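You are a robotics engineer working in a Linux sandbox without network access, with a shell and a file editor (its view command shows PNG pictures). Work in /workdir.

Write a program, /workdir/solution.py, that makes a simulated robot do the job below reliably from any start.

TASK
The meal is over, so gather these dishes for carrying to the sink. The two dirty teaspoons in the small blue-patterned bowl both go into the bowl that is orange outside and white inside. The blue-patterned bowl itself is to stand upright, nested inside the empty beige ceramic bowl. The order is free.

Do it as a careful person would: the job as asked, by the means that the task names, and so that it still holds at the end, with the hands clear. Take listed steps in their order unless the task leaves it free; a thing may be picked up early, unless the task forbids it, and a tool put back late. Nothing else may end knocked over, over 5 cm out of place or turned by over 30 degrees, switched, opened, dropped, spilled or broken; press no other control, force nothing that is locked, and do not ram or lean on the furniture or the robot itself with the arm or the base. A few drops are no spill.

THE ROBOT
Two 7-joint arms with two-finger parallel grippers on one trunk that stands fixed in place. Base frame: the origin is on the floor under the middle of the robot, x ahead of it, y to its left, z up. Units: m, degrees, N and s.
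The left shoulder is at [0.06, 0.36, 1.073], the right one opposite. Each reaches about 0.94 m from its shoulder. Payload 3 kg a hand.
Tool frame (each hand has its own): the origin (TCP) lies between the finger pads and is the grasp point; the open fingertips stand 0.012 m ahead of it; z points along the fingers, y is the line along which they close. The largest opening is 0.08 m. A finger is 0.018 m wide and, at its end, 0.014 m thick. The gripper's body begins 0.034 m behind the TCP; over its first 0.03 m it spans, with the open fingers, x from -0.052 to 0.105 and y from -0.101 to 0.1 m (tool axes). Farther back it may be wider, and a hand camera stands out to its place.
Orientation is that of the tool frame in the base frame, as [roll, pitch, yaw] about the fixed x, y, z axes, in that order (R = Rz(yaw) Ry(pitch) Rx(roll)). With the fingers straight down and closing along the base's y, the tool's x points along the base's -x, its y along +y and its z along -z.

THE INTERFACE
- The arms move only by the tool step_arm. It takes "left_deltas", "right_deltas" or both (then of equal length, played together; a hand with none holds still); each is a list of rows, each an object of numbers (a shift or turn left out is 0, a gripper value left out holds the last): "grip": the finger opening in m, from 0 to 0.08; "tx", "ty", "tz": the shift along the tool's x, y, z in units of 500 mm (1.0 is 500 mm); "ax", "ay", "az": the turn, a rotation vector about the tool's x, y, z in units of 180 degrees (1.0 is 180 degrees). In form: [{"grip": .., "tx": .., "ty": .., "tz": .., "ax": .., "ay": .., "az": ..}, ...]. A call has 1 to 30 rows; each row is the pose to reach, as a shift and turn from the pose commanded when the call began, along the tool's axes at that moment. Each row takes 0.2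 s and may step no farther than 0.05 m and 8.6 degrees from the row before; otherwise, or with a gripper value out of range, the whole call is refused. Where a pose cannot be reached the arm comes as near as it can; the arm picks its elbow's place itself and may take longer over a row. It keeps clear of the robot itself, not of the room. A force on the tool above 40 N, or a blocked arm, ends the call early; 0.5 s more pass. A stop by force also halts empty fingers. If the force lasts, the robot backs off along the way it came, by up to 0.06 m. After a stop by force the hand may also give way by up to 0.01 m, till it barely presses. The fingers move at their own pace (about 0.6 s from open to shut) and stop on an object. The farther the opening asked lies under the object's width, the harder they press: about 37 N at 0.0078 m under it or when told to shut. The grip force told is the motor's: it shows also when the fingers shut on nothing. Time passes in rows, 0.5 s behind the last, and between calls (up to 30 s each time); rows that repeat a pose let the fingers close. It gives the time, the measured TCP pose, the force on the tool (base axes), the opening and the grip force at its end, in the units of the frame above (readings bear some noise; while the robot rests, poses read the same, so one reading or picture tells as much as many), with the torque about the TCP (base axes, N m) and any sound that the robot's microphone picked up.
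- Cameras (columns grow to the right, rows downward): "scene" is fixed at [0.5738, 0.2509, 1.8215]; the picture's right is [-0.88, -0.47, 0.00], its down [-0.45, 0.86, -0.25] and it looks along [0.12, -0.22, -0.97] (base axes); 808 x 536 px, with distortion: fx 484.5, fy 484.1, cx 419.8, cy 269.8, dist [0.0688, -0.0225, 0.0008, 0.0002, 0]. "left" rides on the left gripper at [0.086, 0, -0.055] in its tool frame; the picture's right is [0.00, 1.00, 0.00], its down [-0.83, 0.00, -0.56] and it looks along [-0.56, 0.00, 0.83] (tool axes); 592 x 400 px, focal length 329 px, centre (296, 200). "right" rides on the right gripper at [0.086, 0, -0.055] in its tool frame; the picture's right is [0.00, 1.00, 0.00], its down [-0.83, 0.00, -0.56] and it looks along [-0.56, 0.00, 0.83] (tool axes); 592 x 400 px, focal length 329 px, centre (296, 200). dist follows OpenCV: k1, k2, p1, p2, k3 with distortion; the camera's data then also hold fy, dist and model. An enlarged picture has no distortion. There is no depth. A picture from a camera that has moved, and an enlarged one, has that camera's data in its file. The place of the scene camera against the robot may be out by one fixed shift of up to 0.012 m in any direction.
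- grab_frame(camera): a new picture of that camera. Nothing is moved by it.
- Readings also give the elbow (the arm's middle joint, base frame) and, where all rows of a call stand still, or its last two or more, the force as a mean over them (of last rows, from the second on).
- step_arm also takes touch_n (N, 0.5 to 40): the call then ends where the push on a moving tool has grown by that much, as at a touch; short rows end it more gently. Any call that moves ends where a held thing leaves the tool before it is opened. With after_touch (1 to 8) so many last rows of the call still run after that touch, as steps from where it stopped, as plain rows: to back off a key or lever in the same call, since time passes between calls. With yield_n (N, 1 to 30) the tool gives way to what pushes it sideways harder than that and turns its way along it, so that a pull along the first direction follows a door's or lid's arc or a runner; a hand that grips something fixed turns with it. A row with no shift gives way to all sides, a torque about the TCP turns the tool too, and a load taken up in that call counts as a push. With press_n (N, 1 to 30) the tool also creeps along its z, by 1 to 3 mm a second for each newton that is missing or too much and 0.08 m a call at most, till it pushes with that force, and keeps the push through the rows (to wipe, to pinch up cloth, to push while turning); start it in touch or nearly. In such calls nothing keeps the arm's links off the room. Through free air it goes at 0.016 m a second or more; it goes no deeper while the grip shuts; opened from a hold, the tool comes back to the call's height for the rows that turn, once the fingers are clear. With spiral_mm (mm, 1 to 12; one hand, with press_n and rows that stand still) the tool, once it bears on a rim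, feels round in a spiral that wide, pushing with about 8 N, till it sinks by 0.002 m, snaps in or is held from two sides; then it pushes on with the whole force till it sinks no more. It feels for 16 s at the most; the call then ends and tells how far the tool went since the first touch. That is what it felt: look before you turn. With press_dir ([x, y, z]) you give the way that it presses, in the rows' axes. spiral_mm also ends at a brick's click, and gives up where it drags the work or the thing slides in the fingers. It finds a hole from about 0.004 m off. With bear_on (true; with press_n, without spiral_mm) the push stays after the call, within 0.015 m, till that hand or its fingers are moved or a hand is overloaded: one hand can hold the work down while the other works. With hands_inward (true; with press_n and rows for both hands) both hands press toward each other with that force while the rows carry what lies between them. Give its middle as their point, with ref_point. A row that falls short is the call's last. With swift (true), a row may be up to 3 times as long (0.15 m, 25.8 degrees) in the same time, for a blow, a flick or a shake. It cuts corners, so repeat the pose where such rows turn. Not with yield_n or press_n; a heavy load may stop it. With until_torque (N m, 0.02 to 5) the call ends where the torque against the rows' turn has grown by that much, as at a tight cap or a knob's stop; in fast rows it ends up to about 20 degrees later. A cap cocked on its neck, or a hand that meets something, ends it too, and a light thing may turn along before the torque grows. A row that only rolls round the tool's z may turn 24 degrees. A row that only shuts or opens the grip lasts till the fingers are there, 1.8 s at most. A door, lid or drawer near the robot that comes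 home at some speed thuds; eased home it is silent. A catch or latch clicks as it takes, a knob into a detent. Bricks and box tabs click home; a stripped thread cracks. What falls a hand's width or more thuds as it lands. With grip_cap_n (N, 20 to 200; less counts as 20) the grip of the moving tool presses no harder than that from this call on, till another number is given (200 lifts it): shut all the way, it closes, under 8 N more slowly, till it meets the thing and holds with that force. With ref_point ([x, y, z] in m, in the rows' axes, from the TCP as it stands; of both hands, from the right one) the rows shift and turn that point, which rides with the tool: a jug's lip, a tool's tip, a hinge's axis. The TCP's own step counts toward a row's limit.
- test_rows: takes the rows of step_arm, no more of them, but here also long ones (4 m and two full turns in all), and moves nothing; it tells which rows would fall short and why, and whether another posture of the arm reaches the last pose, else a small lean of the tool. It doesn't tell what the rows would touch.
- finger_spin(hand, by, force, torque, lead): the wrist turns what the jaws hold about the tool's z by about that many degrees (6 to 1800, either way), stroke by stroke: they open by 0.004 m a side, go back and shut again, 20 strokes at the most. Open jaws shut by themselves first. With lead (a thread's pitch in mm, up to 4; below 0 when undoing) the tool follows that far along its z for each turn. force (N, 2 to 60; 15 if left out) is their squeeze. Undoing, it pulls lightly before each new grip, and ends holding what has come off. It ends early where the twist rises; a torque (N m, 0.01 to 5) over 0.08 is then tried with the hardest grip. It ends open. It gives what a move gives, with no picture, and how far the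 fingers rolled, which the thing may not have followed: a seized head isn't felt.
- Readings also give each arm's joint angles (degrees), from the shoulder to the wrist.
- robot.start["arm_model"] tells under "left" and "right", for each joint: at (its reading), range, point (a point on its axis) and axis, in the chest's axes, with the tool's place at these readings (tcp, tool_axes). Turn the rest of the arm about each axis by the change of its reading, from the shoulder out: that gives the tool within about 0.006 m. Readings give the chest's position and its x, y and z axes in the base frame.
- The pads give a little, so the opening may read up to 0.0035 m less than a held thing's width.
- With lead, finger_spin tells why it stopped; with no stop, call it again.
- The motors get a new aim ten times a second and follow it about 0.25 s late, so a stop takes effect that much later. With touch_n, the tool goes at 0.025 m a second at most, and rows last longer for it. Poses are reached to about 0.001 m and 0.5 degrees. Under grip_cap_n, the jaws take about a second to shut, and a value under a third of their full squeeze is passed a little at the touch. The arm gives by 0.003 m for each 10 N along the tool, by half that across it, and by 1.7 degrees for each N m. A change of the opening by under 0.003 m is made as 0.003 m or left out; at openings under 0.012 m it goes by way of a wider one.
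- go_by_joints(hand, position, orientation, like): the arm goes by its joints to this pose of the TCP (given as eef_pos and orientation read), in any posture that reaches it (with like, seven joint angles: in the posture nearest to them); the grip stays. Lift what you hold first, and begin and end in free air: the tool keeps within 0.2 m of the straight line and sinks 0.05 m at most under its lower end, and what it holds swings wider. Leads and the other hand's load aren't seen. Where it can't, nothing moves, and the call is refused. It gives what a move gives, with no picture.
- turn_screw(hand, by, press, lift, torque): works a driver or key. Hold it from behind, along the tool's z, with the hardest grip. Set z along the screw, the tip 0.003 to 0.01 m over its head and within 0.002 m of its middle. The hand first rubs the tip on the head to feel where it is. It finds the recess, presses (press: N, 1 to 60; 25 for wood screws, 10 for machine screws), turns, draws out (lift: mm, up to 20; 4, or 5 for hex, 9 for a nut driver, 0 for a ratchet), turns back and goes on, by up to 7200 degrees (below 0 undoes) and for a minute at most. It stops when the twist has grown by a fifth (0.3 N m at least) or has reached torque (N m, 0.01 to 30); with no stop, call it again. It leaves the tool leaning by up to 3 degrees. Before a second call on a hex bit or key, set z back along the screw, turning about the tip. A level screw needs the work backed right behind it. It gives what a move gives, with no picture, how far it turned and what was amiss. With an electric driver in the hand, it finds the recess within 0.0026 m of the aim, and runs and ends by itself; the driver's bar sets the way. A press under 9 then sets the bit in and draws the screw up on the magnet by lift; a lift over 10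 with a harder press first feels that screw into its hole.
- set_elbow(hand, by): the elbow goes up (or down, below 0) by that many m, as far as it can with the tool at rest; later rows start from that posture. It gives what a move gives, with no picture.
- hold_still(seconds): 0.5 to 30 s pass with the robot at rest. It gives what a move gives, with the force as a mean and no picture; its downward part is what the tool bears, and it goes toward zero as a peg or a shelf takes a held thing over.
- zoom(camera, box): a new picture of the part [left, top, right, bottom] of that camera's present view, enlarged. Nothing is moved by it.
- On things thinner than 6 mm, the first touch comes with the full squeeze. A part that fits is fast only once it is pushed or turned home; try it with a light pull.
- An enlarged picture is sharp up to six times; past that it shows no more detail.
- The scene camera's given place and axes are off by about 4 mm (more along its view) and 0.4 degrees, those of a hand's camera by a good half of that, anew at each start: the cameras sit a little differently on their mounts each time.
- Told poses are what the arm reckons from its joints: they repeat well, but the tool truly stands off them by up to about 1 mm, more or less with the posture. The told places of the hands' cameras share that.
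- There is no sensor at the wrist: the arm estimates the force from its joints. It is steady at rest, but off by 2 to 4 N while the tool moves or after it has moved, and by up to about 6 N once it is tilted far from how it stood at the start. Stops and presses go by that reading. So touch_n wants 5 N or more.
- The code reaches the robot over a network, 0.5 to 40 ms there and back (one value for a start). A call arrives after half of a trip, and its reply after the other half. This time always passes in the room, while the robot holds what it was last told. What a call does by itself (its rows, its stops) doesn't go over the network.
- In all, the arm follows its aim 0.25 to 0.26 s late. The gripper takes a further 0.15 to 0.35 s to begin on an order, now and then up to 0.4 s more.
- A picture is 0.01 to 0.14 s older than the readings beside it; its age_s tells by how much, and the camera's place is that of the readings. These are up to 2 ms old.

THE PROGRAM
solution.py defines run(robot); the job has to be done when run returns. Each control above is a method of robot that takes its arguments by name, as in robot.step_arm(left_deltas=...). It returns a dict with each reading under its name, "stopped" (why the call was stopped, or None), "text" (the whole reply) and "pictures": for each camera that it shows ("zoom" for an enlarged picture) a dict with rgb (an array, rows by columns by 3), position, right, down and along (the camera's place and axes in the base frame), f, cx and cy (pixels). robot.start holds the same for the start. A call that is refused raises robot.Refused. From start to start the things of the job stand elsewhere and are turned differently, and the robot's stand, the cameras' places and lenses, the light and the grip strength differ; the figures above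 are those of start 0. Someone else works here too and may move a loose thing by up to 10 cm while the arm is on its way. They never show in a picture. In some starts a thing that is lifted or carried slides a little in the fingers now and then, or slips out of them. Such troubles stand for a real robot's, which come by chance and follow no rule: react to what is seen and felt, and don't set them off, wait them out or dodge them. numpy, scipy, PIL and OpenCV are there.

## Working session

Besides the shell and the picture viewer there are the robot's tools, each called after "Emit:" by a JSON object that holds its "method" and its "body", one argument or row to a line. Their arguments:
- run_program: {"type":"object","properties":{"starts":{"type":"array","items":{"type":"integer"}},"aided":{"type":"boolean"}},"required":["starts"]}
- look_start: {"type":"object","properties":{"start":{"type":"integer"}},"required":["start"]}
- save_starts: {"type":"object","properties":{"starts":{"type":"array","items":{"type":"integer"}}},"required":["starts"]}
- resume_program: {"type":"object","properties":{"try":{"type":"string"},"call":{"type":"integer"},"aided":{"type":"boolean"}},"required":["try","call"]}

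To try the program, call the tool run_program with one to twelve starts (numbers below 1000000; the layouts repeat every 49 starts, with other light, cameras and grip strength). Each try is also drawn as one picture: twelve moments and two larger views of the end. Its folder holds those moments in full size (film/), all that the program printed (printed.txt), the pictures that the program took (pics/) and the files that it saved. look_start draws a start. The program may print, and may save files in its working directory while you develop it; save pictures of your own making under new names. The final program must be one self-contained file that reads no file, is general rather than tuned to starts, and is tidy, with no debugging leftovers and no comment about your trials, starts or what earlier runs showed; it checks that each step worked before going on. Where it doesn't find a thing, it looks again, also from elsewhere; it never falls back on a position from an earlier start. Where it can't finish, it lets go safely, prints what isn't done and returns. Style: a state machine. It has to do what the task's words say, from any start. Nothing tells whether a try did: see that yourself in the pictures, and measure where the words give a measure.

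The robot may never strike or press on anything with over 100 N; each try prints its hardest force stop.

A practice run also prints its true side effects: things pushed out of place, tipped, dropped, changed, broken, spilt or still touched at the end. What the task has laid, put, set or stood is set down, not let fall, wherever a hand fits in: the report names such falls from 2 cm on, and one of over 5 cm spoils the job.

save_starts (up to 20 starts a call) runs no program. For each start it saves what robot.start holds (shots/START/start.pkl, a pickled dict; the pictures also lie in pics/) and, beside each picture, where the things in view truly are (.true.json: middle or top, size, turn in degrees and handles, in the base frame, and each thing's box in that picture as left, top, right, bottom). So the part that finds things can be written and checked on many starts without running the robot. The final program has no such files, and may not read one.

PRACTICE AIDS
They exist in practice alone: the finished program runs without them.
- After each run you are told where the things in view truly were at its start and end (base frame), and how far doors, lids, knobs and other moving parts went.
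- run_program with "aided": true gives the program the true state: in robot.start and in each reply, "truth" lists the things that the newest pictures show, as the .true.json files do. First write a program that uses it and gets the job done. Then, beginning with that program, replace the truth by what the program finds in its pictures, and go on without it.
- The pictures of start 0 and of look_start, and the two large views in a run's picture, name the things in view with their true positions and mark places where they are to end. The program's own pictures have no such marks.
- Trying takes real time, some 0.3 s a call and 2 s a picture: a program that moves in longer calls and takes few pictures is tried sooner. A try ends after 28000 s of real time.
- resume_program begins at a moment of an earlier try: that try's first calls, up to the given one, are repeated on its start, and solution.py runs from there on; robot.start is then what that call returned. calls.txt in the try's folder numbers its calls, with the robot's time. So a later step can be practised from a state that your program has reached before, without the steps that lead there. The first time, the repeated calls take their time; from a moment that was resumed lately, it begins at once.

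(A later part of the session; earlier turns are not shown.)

View /workdir/dev/m0.png

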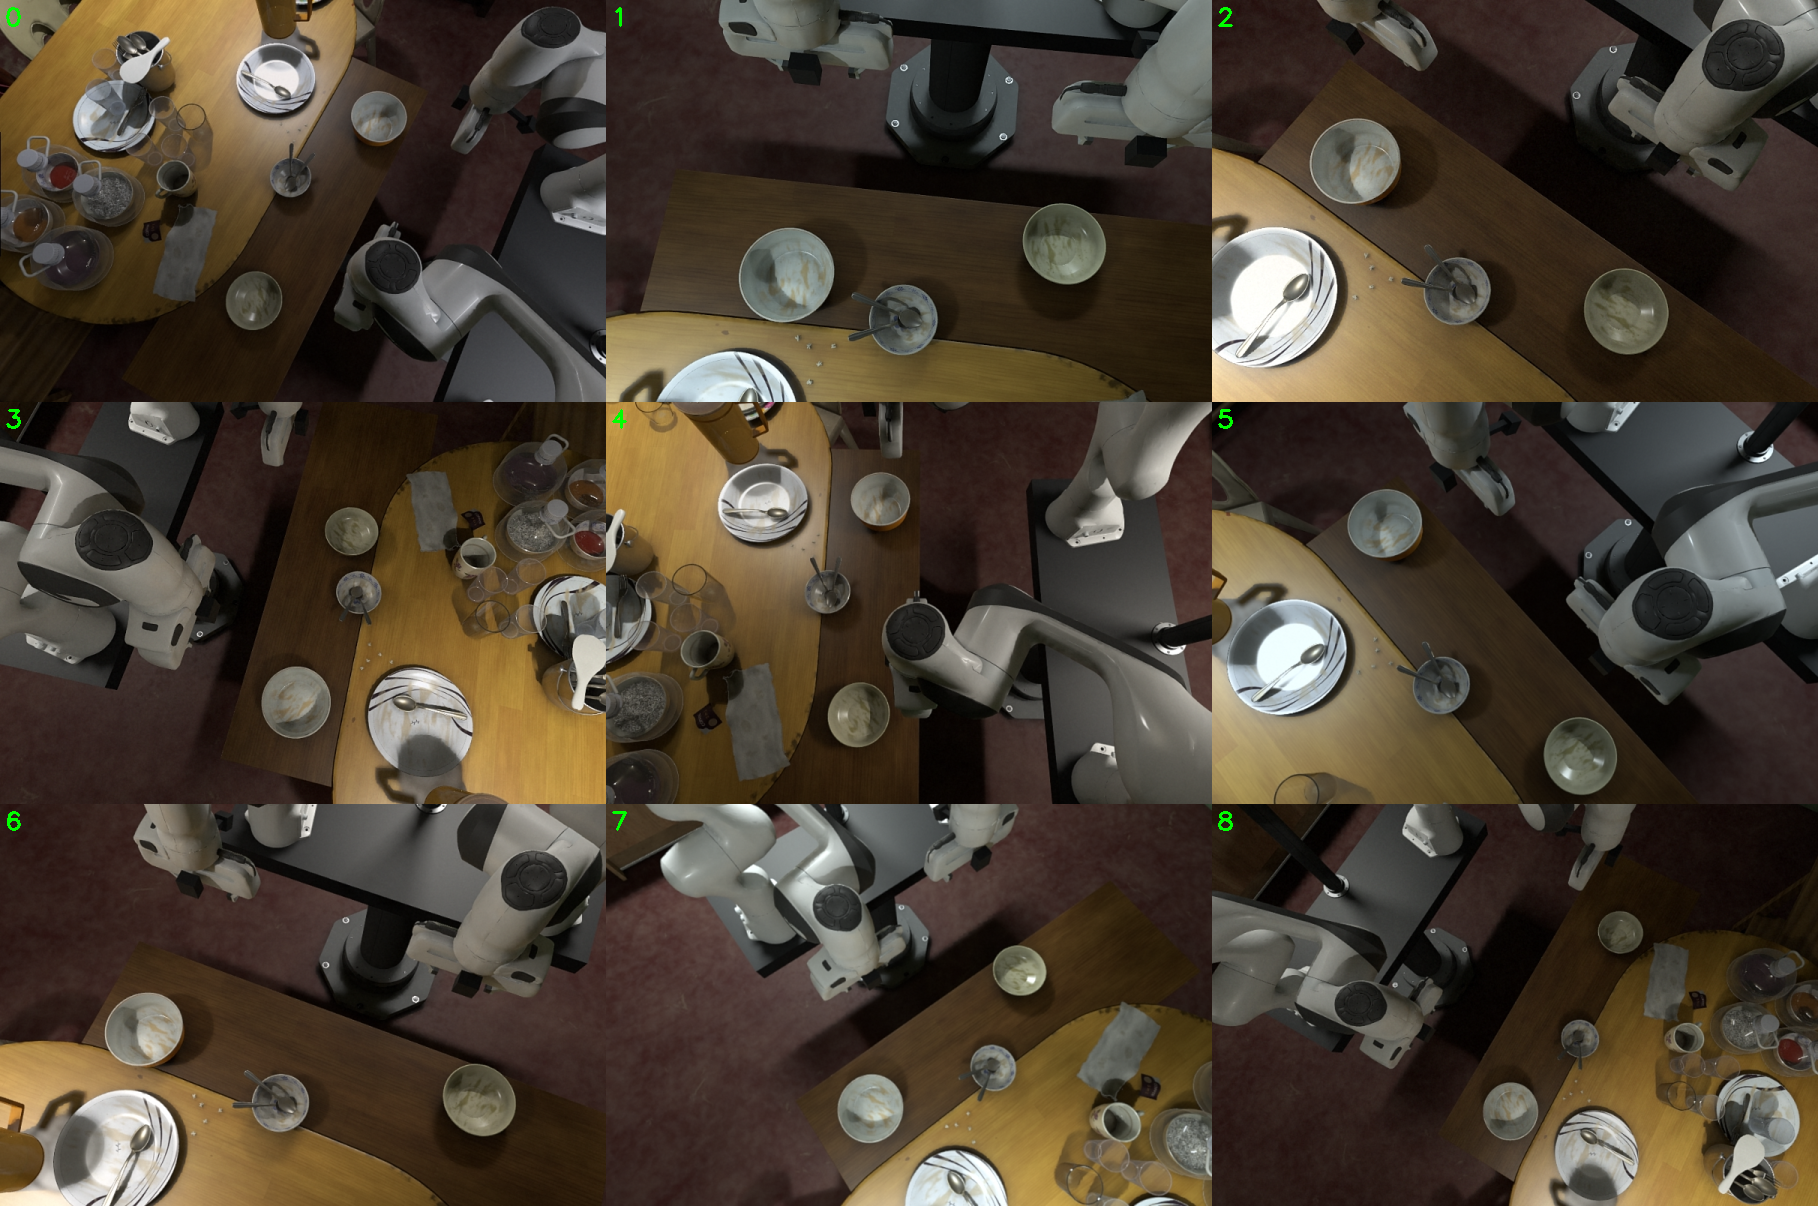

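View /workdir/dev/m1.png

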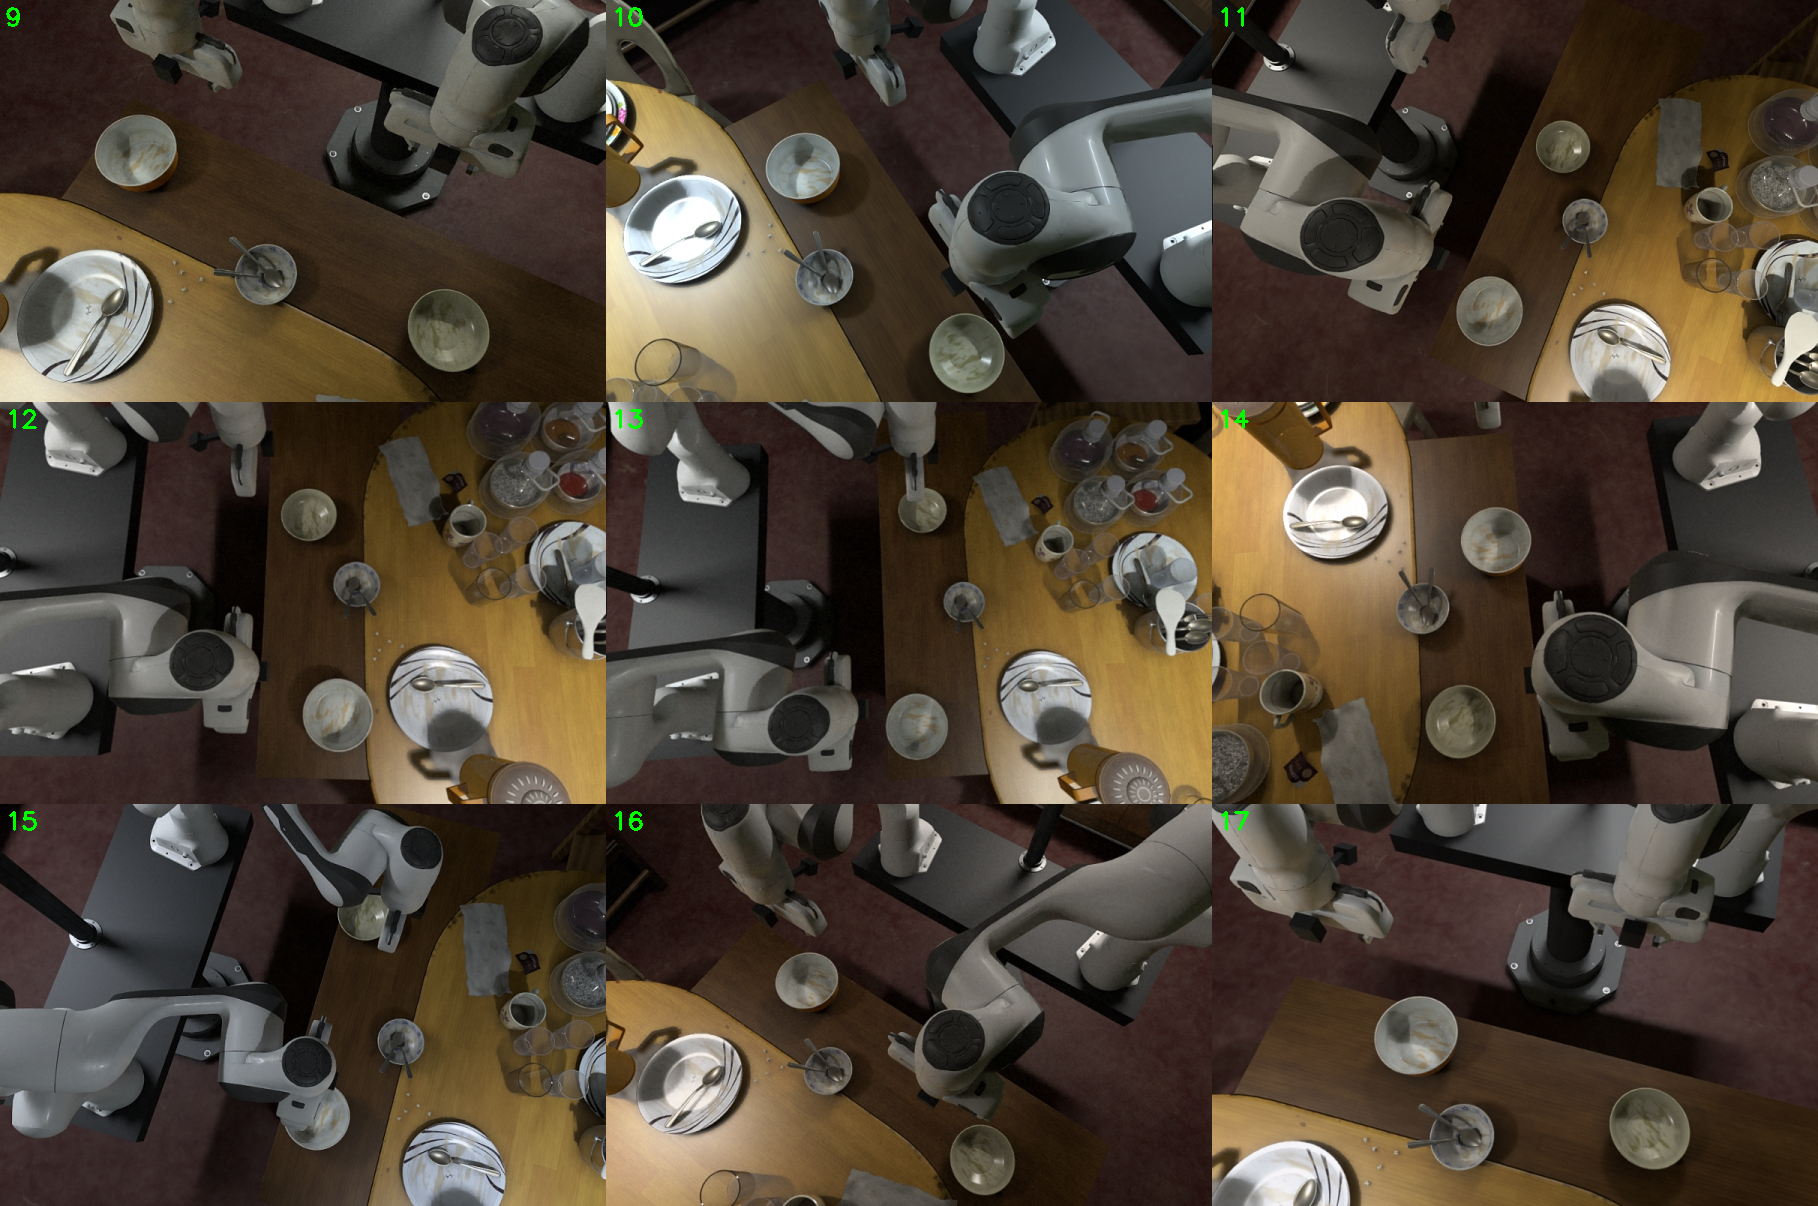

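View /workdir/dev/m2.png

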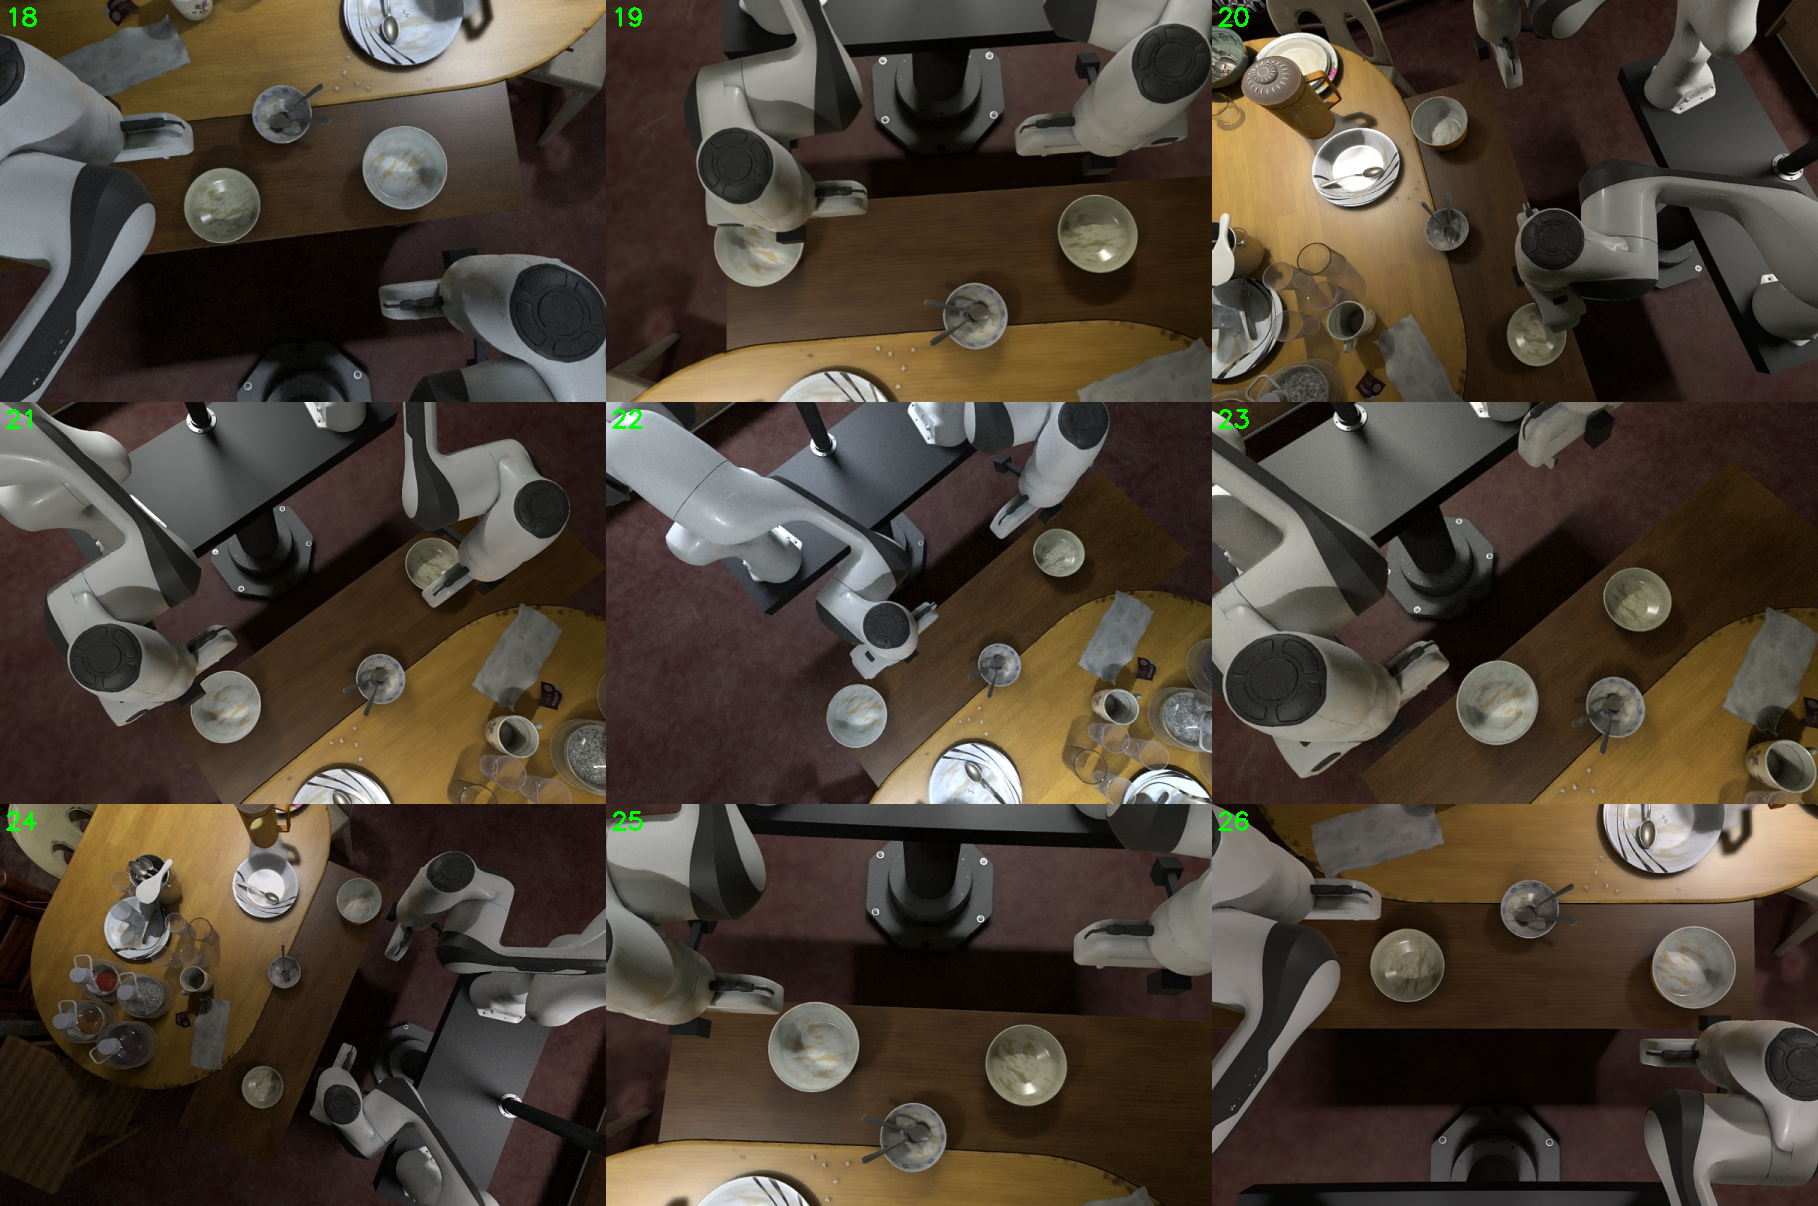

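```bash
cd /workdir; cat > dev/base.py <<'E'
import numpy as np, cv2, pickle, time
from scipy.spatial.transform import Rotation as Rot
def unit(v):
    v=np.asarray(v,float); return v/np.linalg.norm(v)
def pose(r,h):
    return np.array(r[h+'_eef_pos']), Rot.from_euler('xyz',r[h+'_orientation'],degrees=True).as_matrix()
def frame(z,x):
    z=unit(z); x=np.asarray(x,float); x=unit(x-z*(x@z)); return np.column_stack([x,np.cross(z,x),z])
def rows_to(p0,R0,wps,step=0.03,astep=7.0,grip=None):
    rows=[];pa,Ra=p0,R0
    for p,R in wps:
        rv=Rot.from_matrix(Ra.T@R).as_rotvec()
        n=int(max(1,np.ceil(np.linalg.norm(p-pa)/step),np.ceil(np.degrees(np.linalg.norm(rv))/astep)))
        for i in range(1,n+1):
            rows.append((pa+(p-pa)*i/n,Ra@Rot.from_rotvec(rv*i/n).as_matrix()))
        pa,Ra=p,R
    return rows
def enc(p0,R0,rows,grip=None):
    out=[]
    for p,R in rows:
        t=R0.T@(p-p0)/0.5; a=Rot.from_matrix(R0.T@R).as_rotvec()/np.pi
        d=dict(tx=t[0],ty=t[1],tz=t[2],ax=a[0],ay=a[1],az=a[2]); d={k:float(v) for k,v in d.items()}
        if grip is not None:d['grip']=grip
        out.append(d)
    return out
class B:
    def __init__(s,robot): s.robot=robot; s.r=robot.start; s.n=0
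    def move(s,h,wps,grip=None,step=0.03,astep=7.,**kw):
        p0,R0=pose(s.r,h)
        rows=rows_to(p0,R0,wps,step,astep)
        while rows:
            p0,R0=pose(s.r,h)
            k=20
            s.r=s.robot.step_arm(**{h+'_deltas':enc(p0,R0,rows[:k],grip)},**kw); rows=rows[k:]
            if s.r['stopped']: print('STOP',s.r['stopped']); break
        p,R=pose(s.r,h)
        print(h,'err',np.round(p-wps[-1][0],4),round(np.degrees(Rot.from_matrix(R.T@wps[-1][1]).magnitude()),2),s.r[h+'_joint angles'],'F',s.r[h+'_ft_force'],'w',s.r[h+'_gripper_width'],'t',s.r['t'],list(s.r.get('pictures',{})))
        return s.r
    def grip(s,h,w,**kw):
        s.r=s.robot.step_arm(**{h+'_deltas':[{'grip':w}]},**kw); print('grip',s.r[h+'_gripper_width'],s.r[h+'_grasp_force'],s.r[h+'_ft_force'],s.r['stopped'],s.r['t']); return s.r
    def save(s,r,name):
        pickle.dump(dict(r),open(f'{name}.pkl','wb'))
def proj(c,P):
    d=np.atleast_2d(P)-c['position']; z=d@c['along']; x=d@c['right']/z; y=d@c['down']/z
    if 'dist' in c and c['dist'] is not None:
        k1,k2,p1,p2,k3=c['dist']; r2=x*x+y*y; g=1+k1*r2+k2*r2**2+k3*r2**3
        x,y=x*g+2*p1*x*y+p2*(r2+2*x*x), y*g+p1*(r2+2*y*y)+2*p2*x*y
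    return np.column_stack([c['cx']+c['f']*x,c['cy']+c.get('fy',c['f'])*y])
def tr(r,name): return [t for t in r['truth'] if t['name']==name]
E
cat > dev/e1.py <<'E'
def run(robot):
    b=B(robot); s=robot.start
    print(type(s['truth']),s['truth'])
    T=s['truth']['things'] if isinstance(s['truth'],dict) else s['truth']
    c=s['pictures']['scene']
    for nm in ('blue pattern bowl','orange bowl','cream bowl'):
        P=np.array([t for t in T if t['name']==nm][0]['centre'])
        u=proj(c,P)[0]
        r=robot.zoom(camera='scene',box=[int(u[0]-90),int(u[1]-60),int(u[0]+90),int(u[1]+60)])
        print(r['text']); print({k:(v.shape if k=='rgb' else v) for k,v in r['pictures']['zoom'].items()}, list(r))
    P=np.array([t for t in T if t['name']=='blue pattern bowl'][0]['centre'])
    b.move('left',[(np.array([0.42,0.40,1.10]),frame([0,0,-1],[-1,0,0]))])
    print(b.r['text'])
    b.move('right',[(np.array([0.6,-0.25,1.05]),frame([0,0,-1],[0,-1,0]))])
    a=np.radians(30)
    d=unit([P[0]-0.06,P[1]+0.36,0])
    z=d*np.sin(a)+np.array([0,0,-np.cos(a)])
    b.move('right',[(P+np.array([-0.07,-0.08,0.14]),frame(z,[0,-1,0]))])
    r=robot.grab_frame(camera='right'); print(r['text'])
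    u=proj(r['pictures']['right'],P)[0]
    r=robot.zoom(camera='right',box=[int(u[0]-150),int(max(0,u[1]-150)),int(u[0]+150),int(min(400,u[1]+70))]); print(r['text'])
    b.move('right',[(P+np.array([-0.08,-0.05,0.14]),frame(z,d))])
    r=robot.grab_frame(camera='right')
    u=proj(r['pictures']['right'],P)[0]
    r=robot.zoom(camera='right',box=[int(u[0]-150),int(max(0,u[1]-110)),int(u[0]+150),int(min(400,u[1]+110))]); print(r['text'])
    p0,R0=pose(b.r,'right')
    for tilt in (0,10,20,30,40):
        a=np.radians(tilt); z=d*np.sin(a)+np.array([0,0,-np.cos(a)])
        r=robot.test_rows(right_deltas=enc(p0,R0,[(P+np.array([0.033,-0.068,0.04]),frame(z,[0.44,-0.9,0]))]))
        print(tilt,r)
    r=robot.grab_frame(camera='scene')
E
cat dev/base.py dev/e1.py > solution.py
```

```text
(no output)
```

Emit:
{"method": "run_program", "body": {
  "starts": [2],
  "aided": true
}}

```text
start 2: the program ran to its end; ended at 12 s after 17 calls; force stops 0; side effects: none; picture: runs/003_start2/film.png
truly, at the start (base frame, m): dirty teaspoon middle [0.866, -0.042, 0.79], turned -64.0 degrees; orange bowl middle [0.771, -0.305, 0.788], turned 11.0 degrees; dirty teaspoon middle [0.835, -0.041, 0.79], turned -104.0 degrees; blue pattern bowl middle [0.85, -0.01, 0.776], turned -90.0 degrees; cream bowl middle [0.7, 0.255, 0.776], turned 88.0 degrees; rice crumb middle [0.9, -0.198, 0.753], turned 50.0 degrees
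truly, at the end (base frame, m): dirty teaspoon middle [0.866, -0.042, 0.79], turned -64.0 degrees; orange bowl middle [0.771, -0.305, 0.788], turned 11.0 degrees; dirty teaspoon middle [0.835, -0.041, 0.79], turned -104.0 degrees; blue pattern bowl middle [0.85, -0.01, 0.776], turned -90.0 degrees; cream bowl middle [0.7, 0.255, 0.776], turned 88.0 degrees; rice crumb middle [0.907, -0.132, 0.753], turned 120.0 degrees; rice crumb middle [0.912, -0.176, 0.753], turned -90.0 degrees; rice crumb middle [0.9, -0.198, 0.753], turned 50.0 degrees; rice crumb middle [0.94, -0.152, 0.753], turned -20.0 degrees; rice crumb middle [0.972, -0.164, 0.753], turned -170.0 degrees; dirty spoon middle [1.08, -0.261, 0.766], turned 0.0 degrees; swirl plate middle [1.06, -0.292, 0.761], turned -90.0 degrees; drinking glass middle [1.174, -0.021, 0.805], turned -90.0 degrees; plastic tumbler middle [1.167, 0.076, 0.805], turned -90.0 degrees; flower mug middle [1.134, 0.164, 0.798], turned 73.0 degrees
0, 'tilt': 0, 'foot_top_z': [0.75, 0.845], 'handles': [[1.15, 0.216, 0.808]]}], 'pictures': {}}
40 {'stopped': None, 'text': 'every row is in reach', 'every row is in reach': '', 'truth': [{'name': 'dirty teaspoon', 'centre': [0.866, -0.042, 0.79], 'size': [0.142, 0.031, 0.013], 'yaw': -64.0, 'tilt': 29, 'foot_top_z': [0.749, 0.831], 'handles': [[0.877, -0.063, 0.806]]}, {'name': 'orange bowl', 'centre': [0.771, -0.305, 0.788], 'size': [0.163, 0.159, 0.075], 'yaw': 11.0, 'tilt': 0, 'foot_top_z': [0.75, 0.825]}, {'name': 'dirty teaspoon', 'centre': [0.835, -0.041, 0.79], 'size': [0.142, 0.031, 0.013], 'yaw': -104.0, 'tilt': 24, 'foot_top_z': [0.755, 0.825], 'handles': [[0.829, -0.064, 0.805]]}, {'name': 'blue pattern bowl', 'centre': [0.85, -0.01, 0.776], 'size': [0.12, 0.117, 0.053], 'yaw':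 -90.0, 'tilt': 0, 'foot_top_z': [0.75, 0.803]}, {'name': 'cream bowl', 'centre': [0.7, 0.255, 0.776], 'size': [0.15, 0.146, 0.051], 'yaw': 88.0, 'tilt': 0, 'foot_top_z': [0.75, 0.801]}, {'name': 'rice crumb', 'centre': [0.907, -0.132, 0.753], 'size': [0.008, 0.007, 0.006], 'yaw': 120.0, 'tilt': 0, 'foot_top_z': [0.75, 0.756]}, {'name': 'rice crumb', 'centre': [0.912, -0.176, 0.753], 'size': [0.007, 0.009, 0.006], 'yaw': -90.0, 'tilt': 0, 'foot_top_z': [0.75, 0.756]}, {'name': 'rice crumb', 'centre': [0.9, -0.198, 0.753], 'size': [0.009, 0.006, 0.006], 'yaw': 50.0, 'tilt': 0, 'foot_top_z': [0.75, 0.756]}, {'name': 'rice crumb', 'centre': [0.94, -0.152, 0.753], 'size': [0.009, 0.009, 0.006], 'yaw': -20.0, 'tilt': 0, 'foot_top_z': [0.75, 0.756]}, {'name': 'rice crumb', 'centre': [0.972, -0.164, 0.753], 'size': [0.008, 0.009, 0.006], 'yaw': -170.0, 'tilt': 0, 'foot_top_z': [0.75, 0.756]}, {'name': 'dirty spoon', 'centre': [1.08, -0.261, 0.766], 'size': [0.18, 0.039, 0.016], 'yaw': 0.0, 'tilt': 8, 'foot_top_z': [0.75, 0.782], 'handles': [[1.116, -0.261, 0.773]]}, {'name': 'swirl plate', 'centre': [1.06, -0.292, 0.761], 'size': [0.254, 0.254, 0.023], 'yaw': -90.0, 'tilt': 0, 'foot_top_z': [0.75, 0.773]}, {'name': 'drinking glass', 'centre': [1.174, -0.021, 0.805], 'size': [0.082, 0.08, 0.11], 'yaw': -90.0, 'tilt': 0, 'foot_top_z': [0.75, 0.86]}, {'name': 'plastic tumbler', 'centre': [1.167, 0.076, 0.805], 'size': [0.07, 0.07, 0.11], 'yaw': -90.0, 'tilt': 0, 'foot_top_z': [0.75, 0.86]}, {'name': 'flower mug', 'centre': [1.134, 0.164, 0.798], 'size': [0.123, 0.088, 0.095], 'yaw': 73.0, 'tilt': 0, 'foot_top_z': [0.75, 0.845], 'handles': [[1.15, 0.216, 0.808]]}], 'pictures': {}}
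```

```bash
cd /workdir; ls runs/003_start2 runs/003_start2/*; cat runs/003_start2/calls.txt; sed -e "s/'truth'.*//" runs/003_start2/printed.txt | cut -c1-700
```

```text
runs/003_start2/calls.txt
runs/003_start2/film.png
runs/003_start2/printed.txt
runs/003_start2/solution.py

runs/003_start2:
calls.txt
film
film.png
pics
printed.txt
solution.py

runs/003_start2/film:
00_0s.png
01_0s.png
02_6s.png
03_6s.png
04_6s.png
05_12s.png
06_12s.png
07_12s.png
08_12s.png
09_12s.png
10_12s.png
11_12s.png

runs/003_start2/pics:
000_left.json
000_left.png
000_right.json
000_right.png
000_scene.json
000_scene.png
001_zoom.json
001_zoom.png
002_zoom.json
002_zoom.png
003_zoom.json
003_zoom.png
008_right.json
008_right.png
009_zoom.json
009_zoom.png
012_right.json
012_right.png
013_zoom.json
013_zoom.png
019_scene.json
019_scene.png
1 0.0 s zoom
2 0.1 s zoom
3 0.1 s zoom
4 2.6 s step_arm
5 5.8 s step_arm
6 8.3 s step_arm
7 8.3 s grab_frame
8 8.3 s zoom
9 12.1 s step_arm
10 12.1 s grab_frame
11 12.1 s zoom
12 12.1 s test_rows
13 12.1 s test_rows
14 12.1 s test_rows
15 12.1 s test_rows
16 12.1 s test_rows
17 12.1 s grab_frame
<class 'list'> [{'name': 'dirty teaspoon', 'centre': [0.866, -0.042, 0.79], 'size': [0.142, 0.031, 0.013], 'yaw': -64.0, 'tilt': 29, 'foot_top_z': [0.749, 0.831], 'handles': [[0.877, -0.063, 0.806]]}, {'name': 'orange bowl', 'centre': [0.771, -0.305, 0.788], 'size': [0.163, 0.159, 0.075], 'yaw': 11.0, 'tilt': 0, 'foot_top_z': [0.75, 0.825]}, {'name': 'dirty teaspoon', 'centre': [0.835, -0.041, 0.79], 'size': [0.142, 0.031, 0.013], 'yaw': -104.0, 'tilt': 24, 'foot_top_z': [0.755, 0.825], 'handles': [[0.829, -0.064, 0.805]]}, {'name': 'blue pattern bowl', 'centre': [0.85, -0.01, 0.776], 'size': [0.12, 0.117, 0.053], 'yaw': -90.0, 'tilt': 0, 'foot_top_z': [0.75, 0.803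]}, {'name': 'cream bowl', 
4.51 times; it has an f, cx and cy of its own
{'position': array([0.8297, 0.1163, 1.8101]), 'right': array([-0.585,  0.811,  0.   ]), 'down': array([ 0.7906,  0.5703, -0.2228]), 'along': array([-0.1807, -0.1303, -0.9749]), 'f': 3276.5, 'cx': 771.0, 'cy': -288.4, 'age_s': 0.062, 'rgb': (539, 808, 3)} ['stopped', 'text', '4.51 times; it has an f, cx and cy of its own', 
4.50 times; it has an f, cx and cy of its own
{'position': array([0.8297, 0.1163, 1.8101]), 'right': array([-0.585,  0.811,  0.   ]), 'down': array([ 0.7906,  0.5703, -0.2228]), 'along': array([-0.1807, -0.1303, -0.9749]), 'f': 3268.2, 'cx': 1348.2, 'cy': 452.4, 'age_s': 0.082, 'rgb': (539, 808, 3)} ['stopped', 'text', '4.50 times; it has an f, cx and cy of its own', 
4.51 times; it has an f, cx and cy of its own
{'position': array([0.8297, 0.1163, 1.8101]), 'right': array([-0.585,  0.811,  0.   ]), 'down': array([ 0.7906,  0.5703, -0.2228]), 'along': array([-0.1807, -0.1303, -0.9749]), 'f': 3277.2, 'cx': -201.1, 'cy': -394.8, 'age_s': 0.082, 'rgb': (539, 808, 3)} ['stopped', 'text', '4.51 times; it has an f, cx and cy of its own', 
left err [-0.0011  0.0001 -0.0003] 0.17 [6.8, -35.6, -11.7, 147.6, -7.2, 67.6, -0.1] F [-0.3, 0.1, 2.3] w 0.0799 t 2.6 []
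t: 2.6
left_eef_pos: [0.4189, 0.4001, 1.0997]
left_orientation: [-179.9, 0.1, 179.9]
left_ft_force: [-0.3, 0.1, 2.3]
left_moment: [-0.04, -0.04, 0.31]
left_gripper_width: 0.0799
left_grasp_force: 0.0
left_joint angles: [6.8, -35.6, -11.7, 147.6, -7.2, 67.6, -0.1]
left_elbow: [-0.0559, 0.3899, 1.3773]
right_eef_pos: [0.6288, -0.2707, 1.098]
right_orientation: [180.0, -0.1, -180.0]
right_ft_force: [0.7, 0.3, 0.6]
right_moment: [-0.08, 0.13, -0.02]
right_gripper_width: 0.0799
right_grasp_force: 0.0
right_joint angles: [5.5, 3.7, 3.5, 109.9, -0.2, 66.5, 9.1]
right_elbow: [0.1621, -0.3449, 1.3831]
left joints allow a turn about the tool's z of: [260.0, -180.0]
chest position: [-0.0, -0.0004, 1.0729]
chest axes: [[1.0, 0.0, -0.0001], [0.0, 1.0, 0.0001], [0.0001, -0.0001, 1.0]]
right err [-0.0002  0.0003 -0.0004] 0.14 [5.1, 1.7, 6.5, 119.8, -0.2, 58.4, -78.3] F [2.0, -0.3, -0.4] w 0.0799 t 5.8 []
right err [-0.0001  0.     -0.0001] 0.42 [14.0, 39.0, 6.9, 96.6, -5.7, 15.2, -69.4] F [0.2, 0.1, 0.2] w 0.0799 t 8.3 []
taken
1.82 times; it has an f, cx and cy of its own
right err [-0.0002  0.0001  0.    ] 0.4 [-1.4, 43.2, 26.5, 94.0, -40.7, 19.6, -155.0] F [1.6, 1.4, 0.7] w 0.0799 t 12.1 []
1.83 times; it has an f, cx and cy of its own
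0 {'stopped': None, 'text': 'right hand would fall short: row 1 (row 1: the arm is stretched; short by 0.047 m and 28.0 degrees; no clear posture reaches the last pose from here)', 'right hand would fall short': 'row 1 (row 1: the arm is stretched; short by 0.047 m and 28.0 degrees; no clear posture reaches the last pose from here)', 
10 {'stopped': None, 'text': 'right hand would fall short: row 1 (row 1: the arm is stretched; short by 0.028 m and 16.0 degrees; no clear posture reaches the last pose from here)', 'right hand would fall short': 'row 1 (row 1: the arm is stretched; short by 0.028 m and 16.0 degrees; no clear posture reaches the last pose from here)', 
20 {'stopped': None, 'text': 'right hand would fall short: row 1 (row 1: the arm is stretched; short by 0.004 m and 1.0 degrees; no clear posture reaches the last pose from here)', 'right hand would fall short': 'row 1 (row 1: the arm is stretched; short by 0.004 m and 1.0 degrees; no clear posture reaches the last pose from here)', 
30 {'stopped': None, 'text': 'every row is in reach', 'every row is in reach': '', 
40 {'stopped': None, 'text': 'every row is in reach', 'every row is in reach': '', 
```

View /workdir/runs/003_start2/film.png

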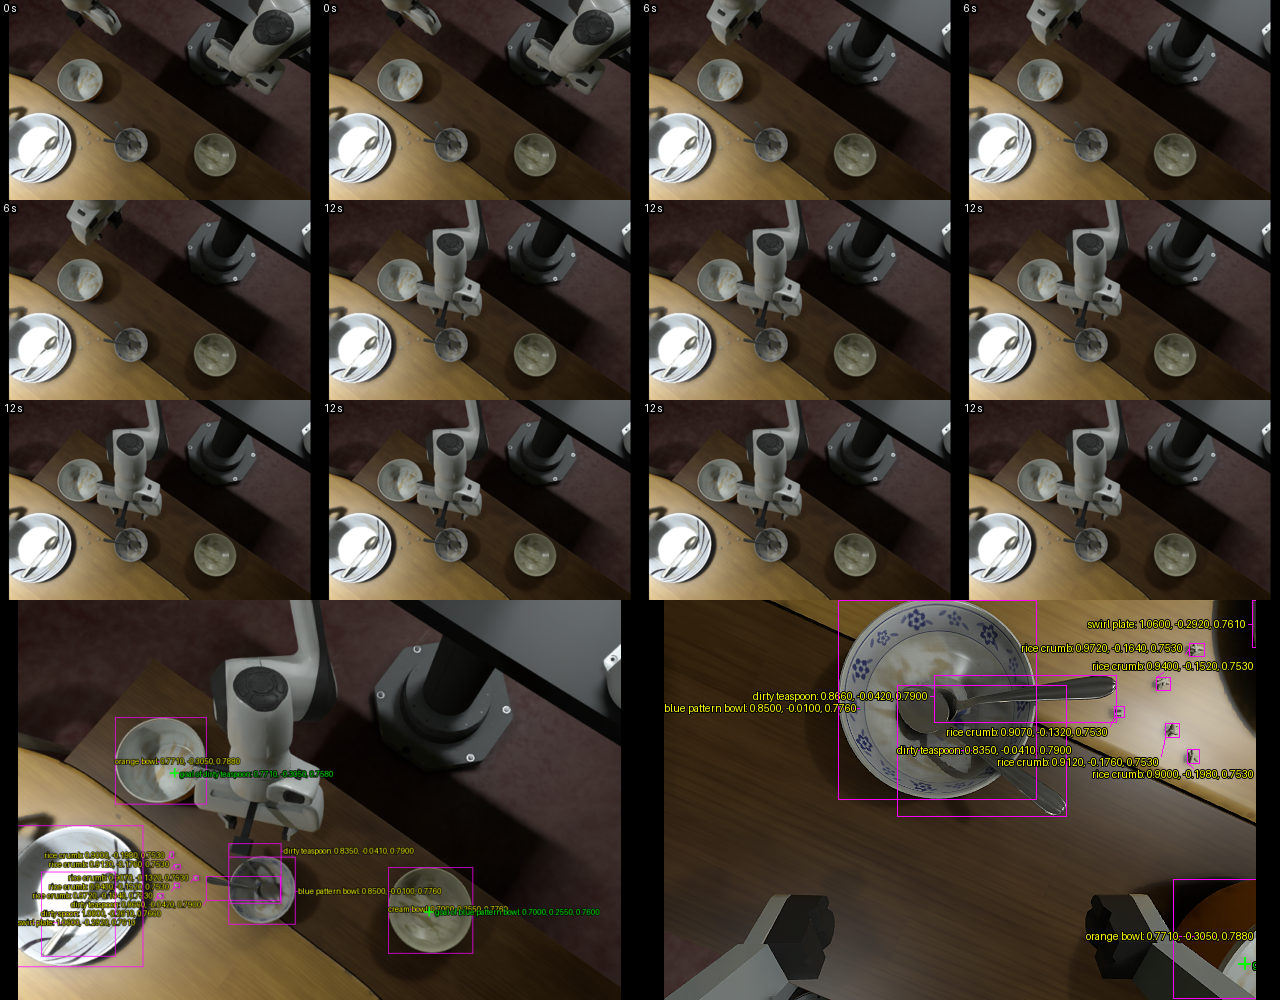

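```bash
cd /workdir; cat > dev/mont.py <<'E'
import sys,cv2,numpy as np
def mont(ims,out,cols=2,w=800,labels=None):
    o=[]
    for i,im in enumerate(ims):
        im=cv2.resize(im,(w,int(im.shape[0]*w/im.shape[1])),interpolation=cv2.INTER_AREA if im.shape[1]>w else cv2.INTER_CUBIC)
        if labels: cv2.putText(im,labels[i],(4,16),0,0.5,(0,255,0),1)
        o.append(im)
    rows=[]
    for k in range(0,len(o),cols):
        b=o[k:k+cols]; h=max(i.shape[0] for i in b)
        b=[np.pad(i,((0,h-i.shape[0]),(0,0),(0,0))) for i in b]
        while len(b)<cols:b.append(b[0]*0)
        rows.append(np.hstack(b))
    cv2.imwrite(out,np.vstack(rows))
if __name__=='__main__':
    fs=sys.argv[4:]
    mont([cv2.imread(f) for f in fs],sys.argv[1],int(sys.argv[2]),int(sys.argv[3]),[f.split('/')[-3][-12:]+'/'+f.split('/')[-1] if f.count('/')>1 else f for f in fs])
E
p=runs/003_start2/pics; python3 dev/mont.py dev/v.png 3 640 $p/001_zoom.png $p/002_zoom.png $p/003_zoom.png $p/008_right.png $p/009_zoom.png $p/013_zoom.png; cat $p/013_zoom.json
```

```text
{"position": [0.8127, -0.0404, 1.007], "right": [0.4087, -0.9127, 0.0021], "down": [-0.9104, -0.4075, 0.071], "along": [-0.064, -0.0309, -0.9975], "f": 601.2, "cx": 330.7, "cy": 365.3, "age_s": 0.022}
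```

View /workdir/dev/v.png

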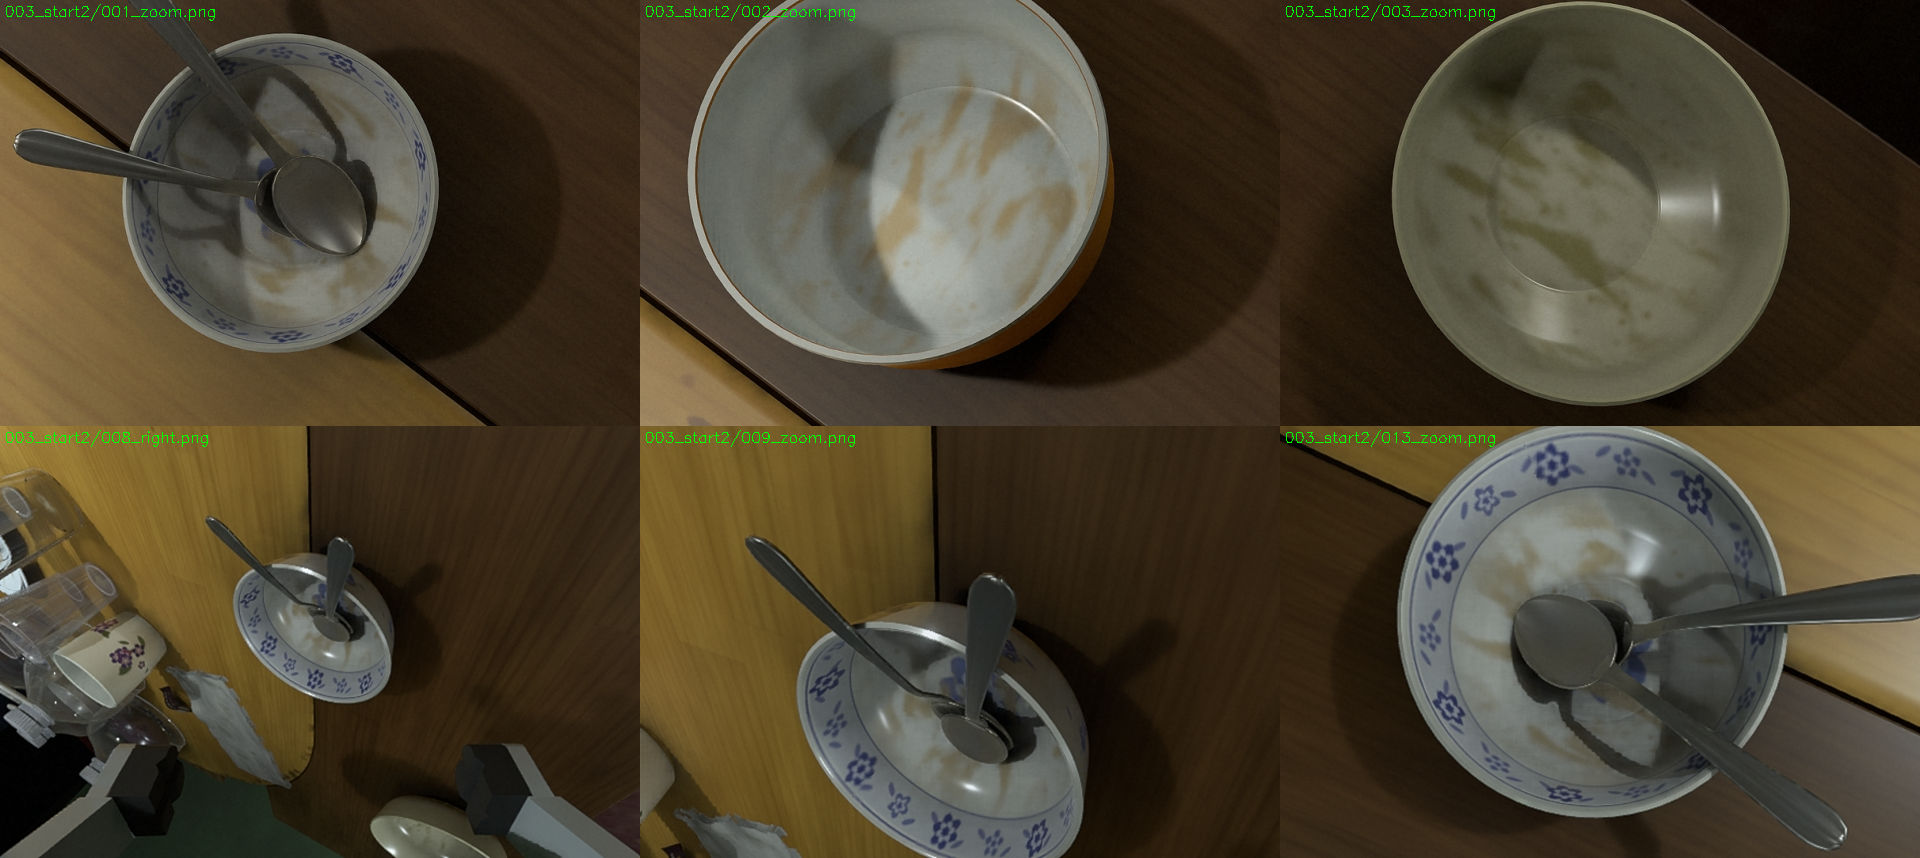

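```bash
cd /workdir; cat > dev/e2.py <<'E'
CAM=np.array([0.086,0,-0.055]); AL=np.array([-0.56,0,0.83])
def shot(b,h,P,size,name):
    robot=b.robot
    r=robot.grab_frame(camera=h); c=r['pictures'][h]
    u=proj(c,P)[0]; k=size/2*c['f']/((P-c['position'])@c['along'])
    box=[int(max(0,u[0]-k*1.3)),int(max(0,u[1]-k)),int(min(592,u[0]+k*1.3)),int(min(400,u[1]+k))]
    r=robot.zoom(camera=h,box=box); b.save(r,name)
def campose(P,R,dist):
    return P-R@AL*dist-R@CAM
def run(robot):
    b=B(robot); s=robot.start
    T=s['truth']
    g=lambda nm:np.array([t for t in T if t['name']==nm][0]['centre'])
    P=g('blue pattern bowl');O=g('orange bowl');C=g('cream bowl')
    b.move('left',[(np.array([0.42,0.40,1.10]),frame([0,0,-1],[-1,0,0]))])
    a=np.radians(42)
    R=frame([np.sin(a),0,-np.cos(a)],[-1,0,0])
    b.move('left',[(campose(C,R,0.36)+[0,0,0.0],R)]); shot(b,'left',C,0.16,'side_cream')
    b.move('left',[(np.array([0.42,0.40,1.10]),frame([0,0,-1],[-1,0,0]))])
    b.move('right',[(campose(O,R,0.36)+[0,0,0.1],R),(campose(O,R,0.36),R)]); shot(b,'right',O,0.17,'side_orange')
    b.move('right',[(campose(P,R,0.36)+[0,0,0.05],R),(campose(P,R,0.36),R)]); shot(b,'right',P+[0,-0.02,0.01],0.15,'side_blue')
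    b.move('right',[(np.array([0.6,-0.25,1.05]),frame([0,0,-1],[0,-1,0]))])
    d=unit([P[0]-0.06,P[1]+0.36,0])
    a=np.radians(34); z=d*np.sin(a)+np.array([0,0,-np.cos(a)]); R=frame(z,d)
    Q=P+[0,-0.04,0.02]
    b.move('right',[(campose(Q,R,0.22),R)]); shot(b,'right',Q,0.17,'top_blue')
    sp=sorted([t for t in T if t['name']=='dirty teaspoon'],key=lambda t:t['centre'][0])
    for i,t in enumerate(sp):
        y,e=np.radians(t['yaw']),np.radians(t['tilt'])
        ax=np.array([np.cos(y)*np.cos(e),np.sin(y)*np.cos(e),np.sin(e)]); h=np.array([np.cos(y),np.sin(y),0])
        G=np.array(t['handles'][0])+ax*0.02
        a=np.radians(10 if i==0 else 28); z=d*np.sin(a)+np.array([0,0,-np.cos(a)]); R=frame(z,ax if 0 else h)
        if i==1: shot(b,'right',Q,0.17,'top_blue1')
        b.move('right',[(G-z*0.08,R)],grip=0.04); robot.grab_frame(camera='right')
        b.move('right',[(G,R)],step=0.012); robot.grab_frame(camera='right')
        b.grip('right',0.0); robot.grab_frame(camera='right')
        b.move('right',[(G+[0,0,0.08],R)],step=0.015); robot.grab_frame(camera='right')
        r=robot.grab_frame(camera='scene'); print([(q['centre'],q['yaw'],q['tilt']) for q in r['truth'] if q['name']=='dirty teaspoon'])
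        D=O+h*0.055; D[2]=G[2]+0.006
        b.move('right',[(np.r_[D[:2],G[2]+0.08],R)]); robot.grab_frame(camera='right')
        if i==1: D[2]+=0.03
        b.move('right',[(D,R)],step=0.012); robot.grab_frame(camera='right')
        b.grip('right',0.03); r=robot.grab_frame(camera='right')
        b.move('right',[(D+[0,0,0.1],R)])
        a=np.radians(34); z=d*np.sin(a)+np.array([0,0,-np.cos(a)]); R=frame(z,d)
        b.move('right',[(campose(O,R,0.26),R)],grip=0.08); shot(b,'right',O,0.19,f'top_orange{i}')
        b.move('right',[(campose(Q,R,0.22),R)])
    shot(b,'right',P,0.14,'top_blue2')
E
cat dev/base.py dev/e2.py > solution.py
```

```text
(no output)
```

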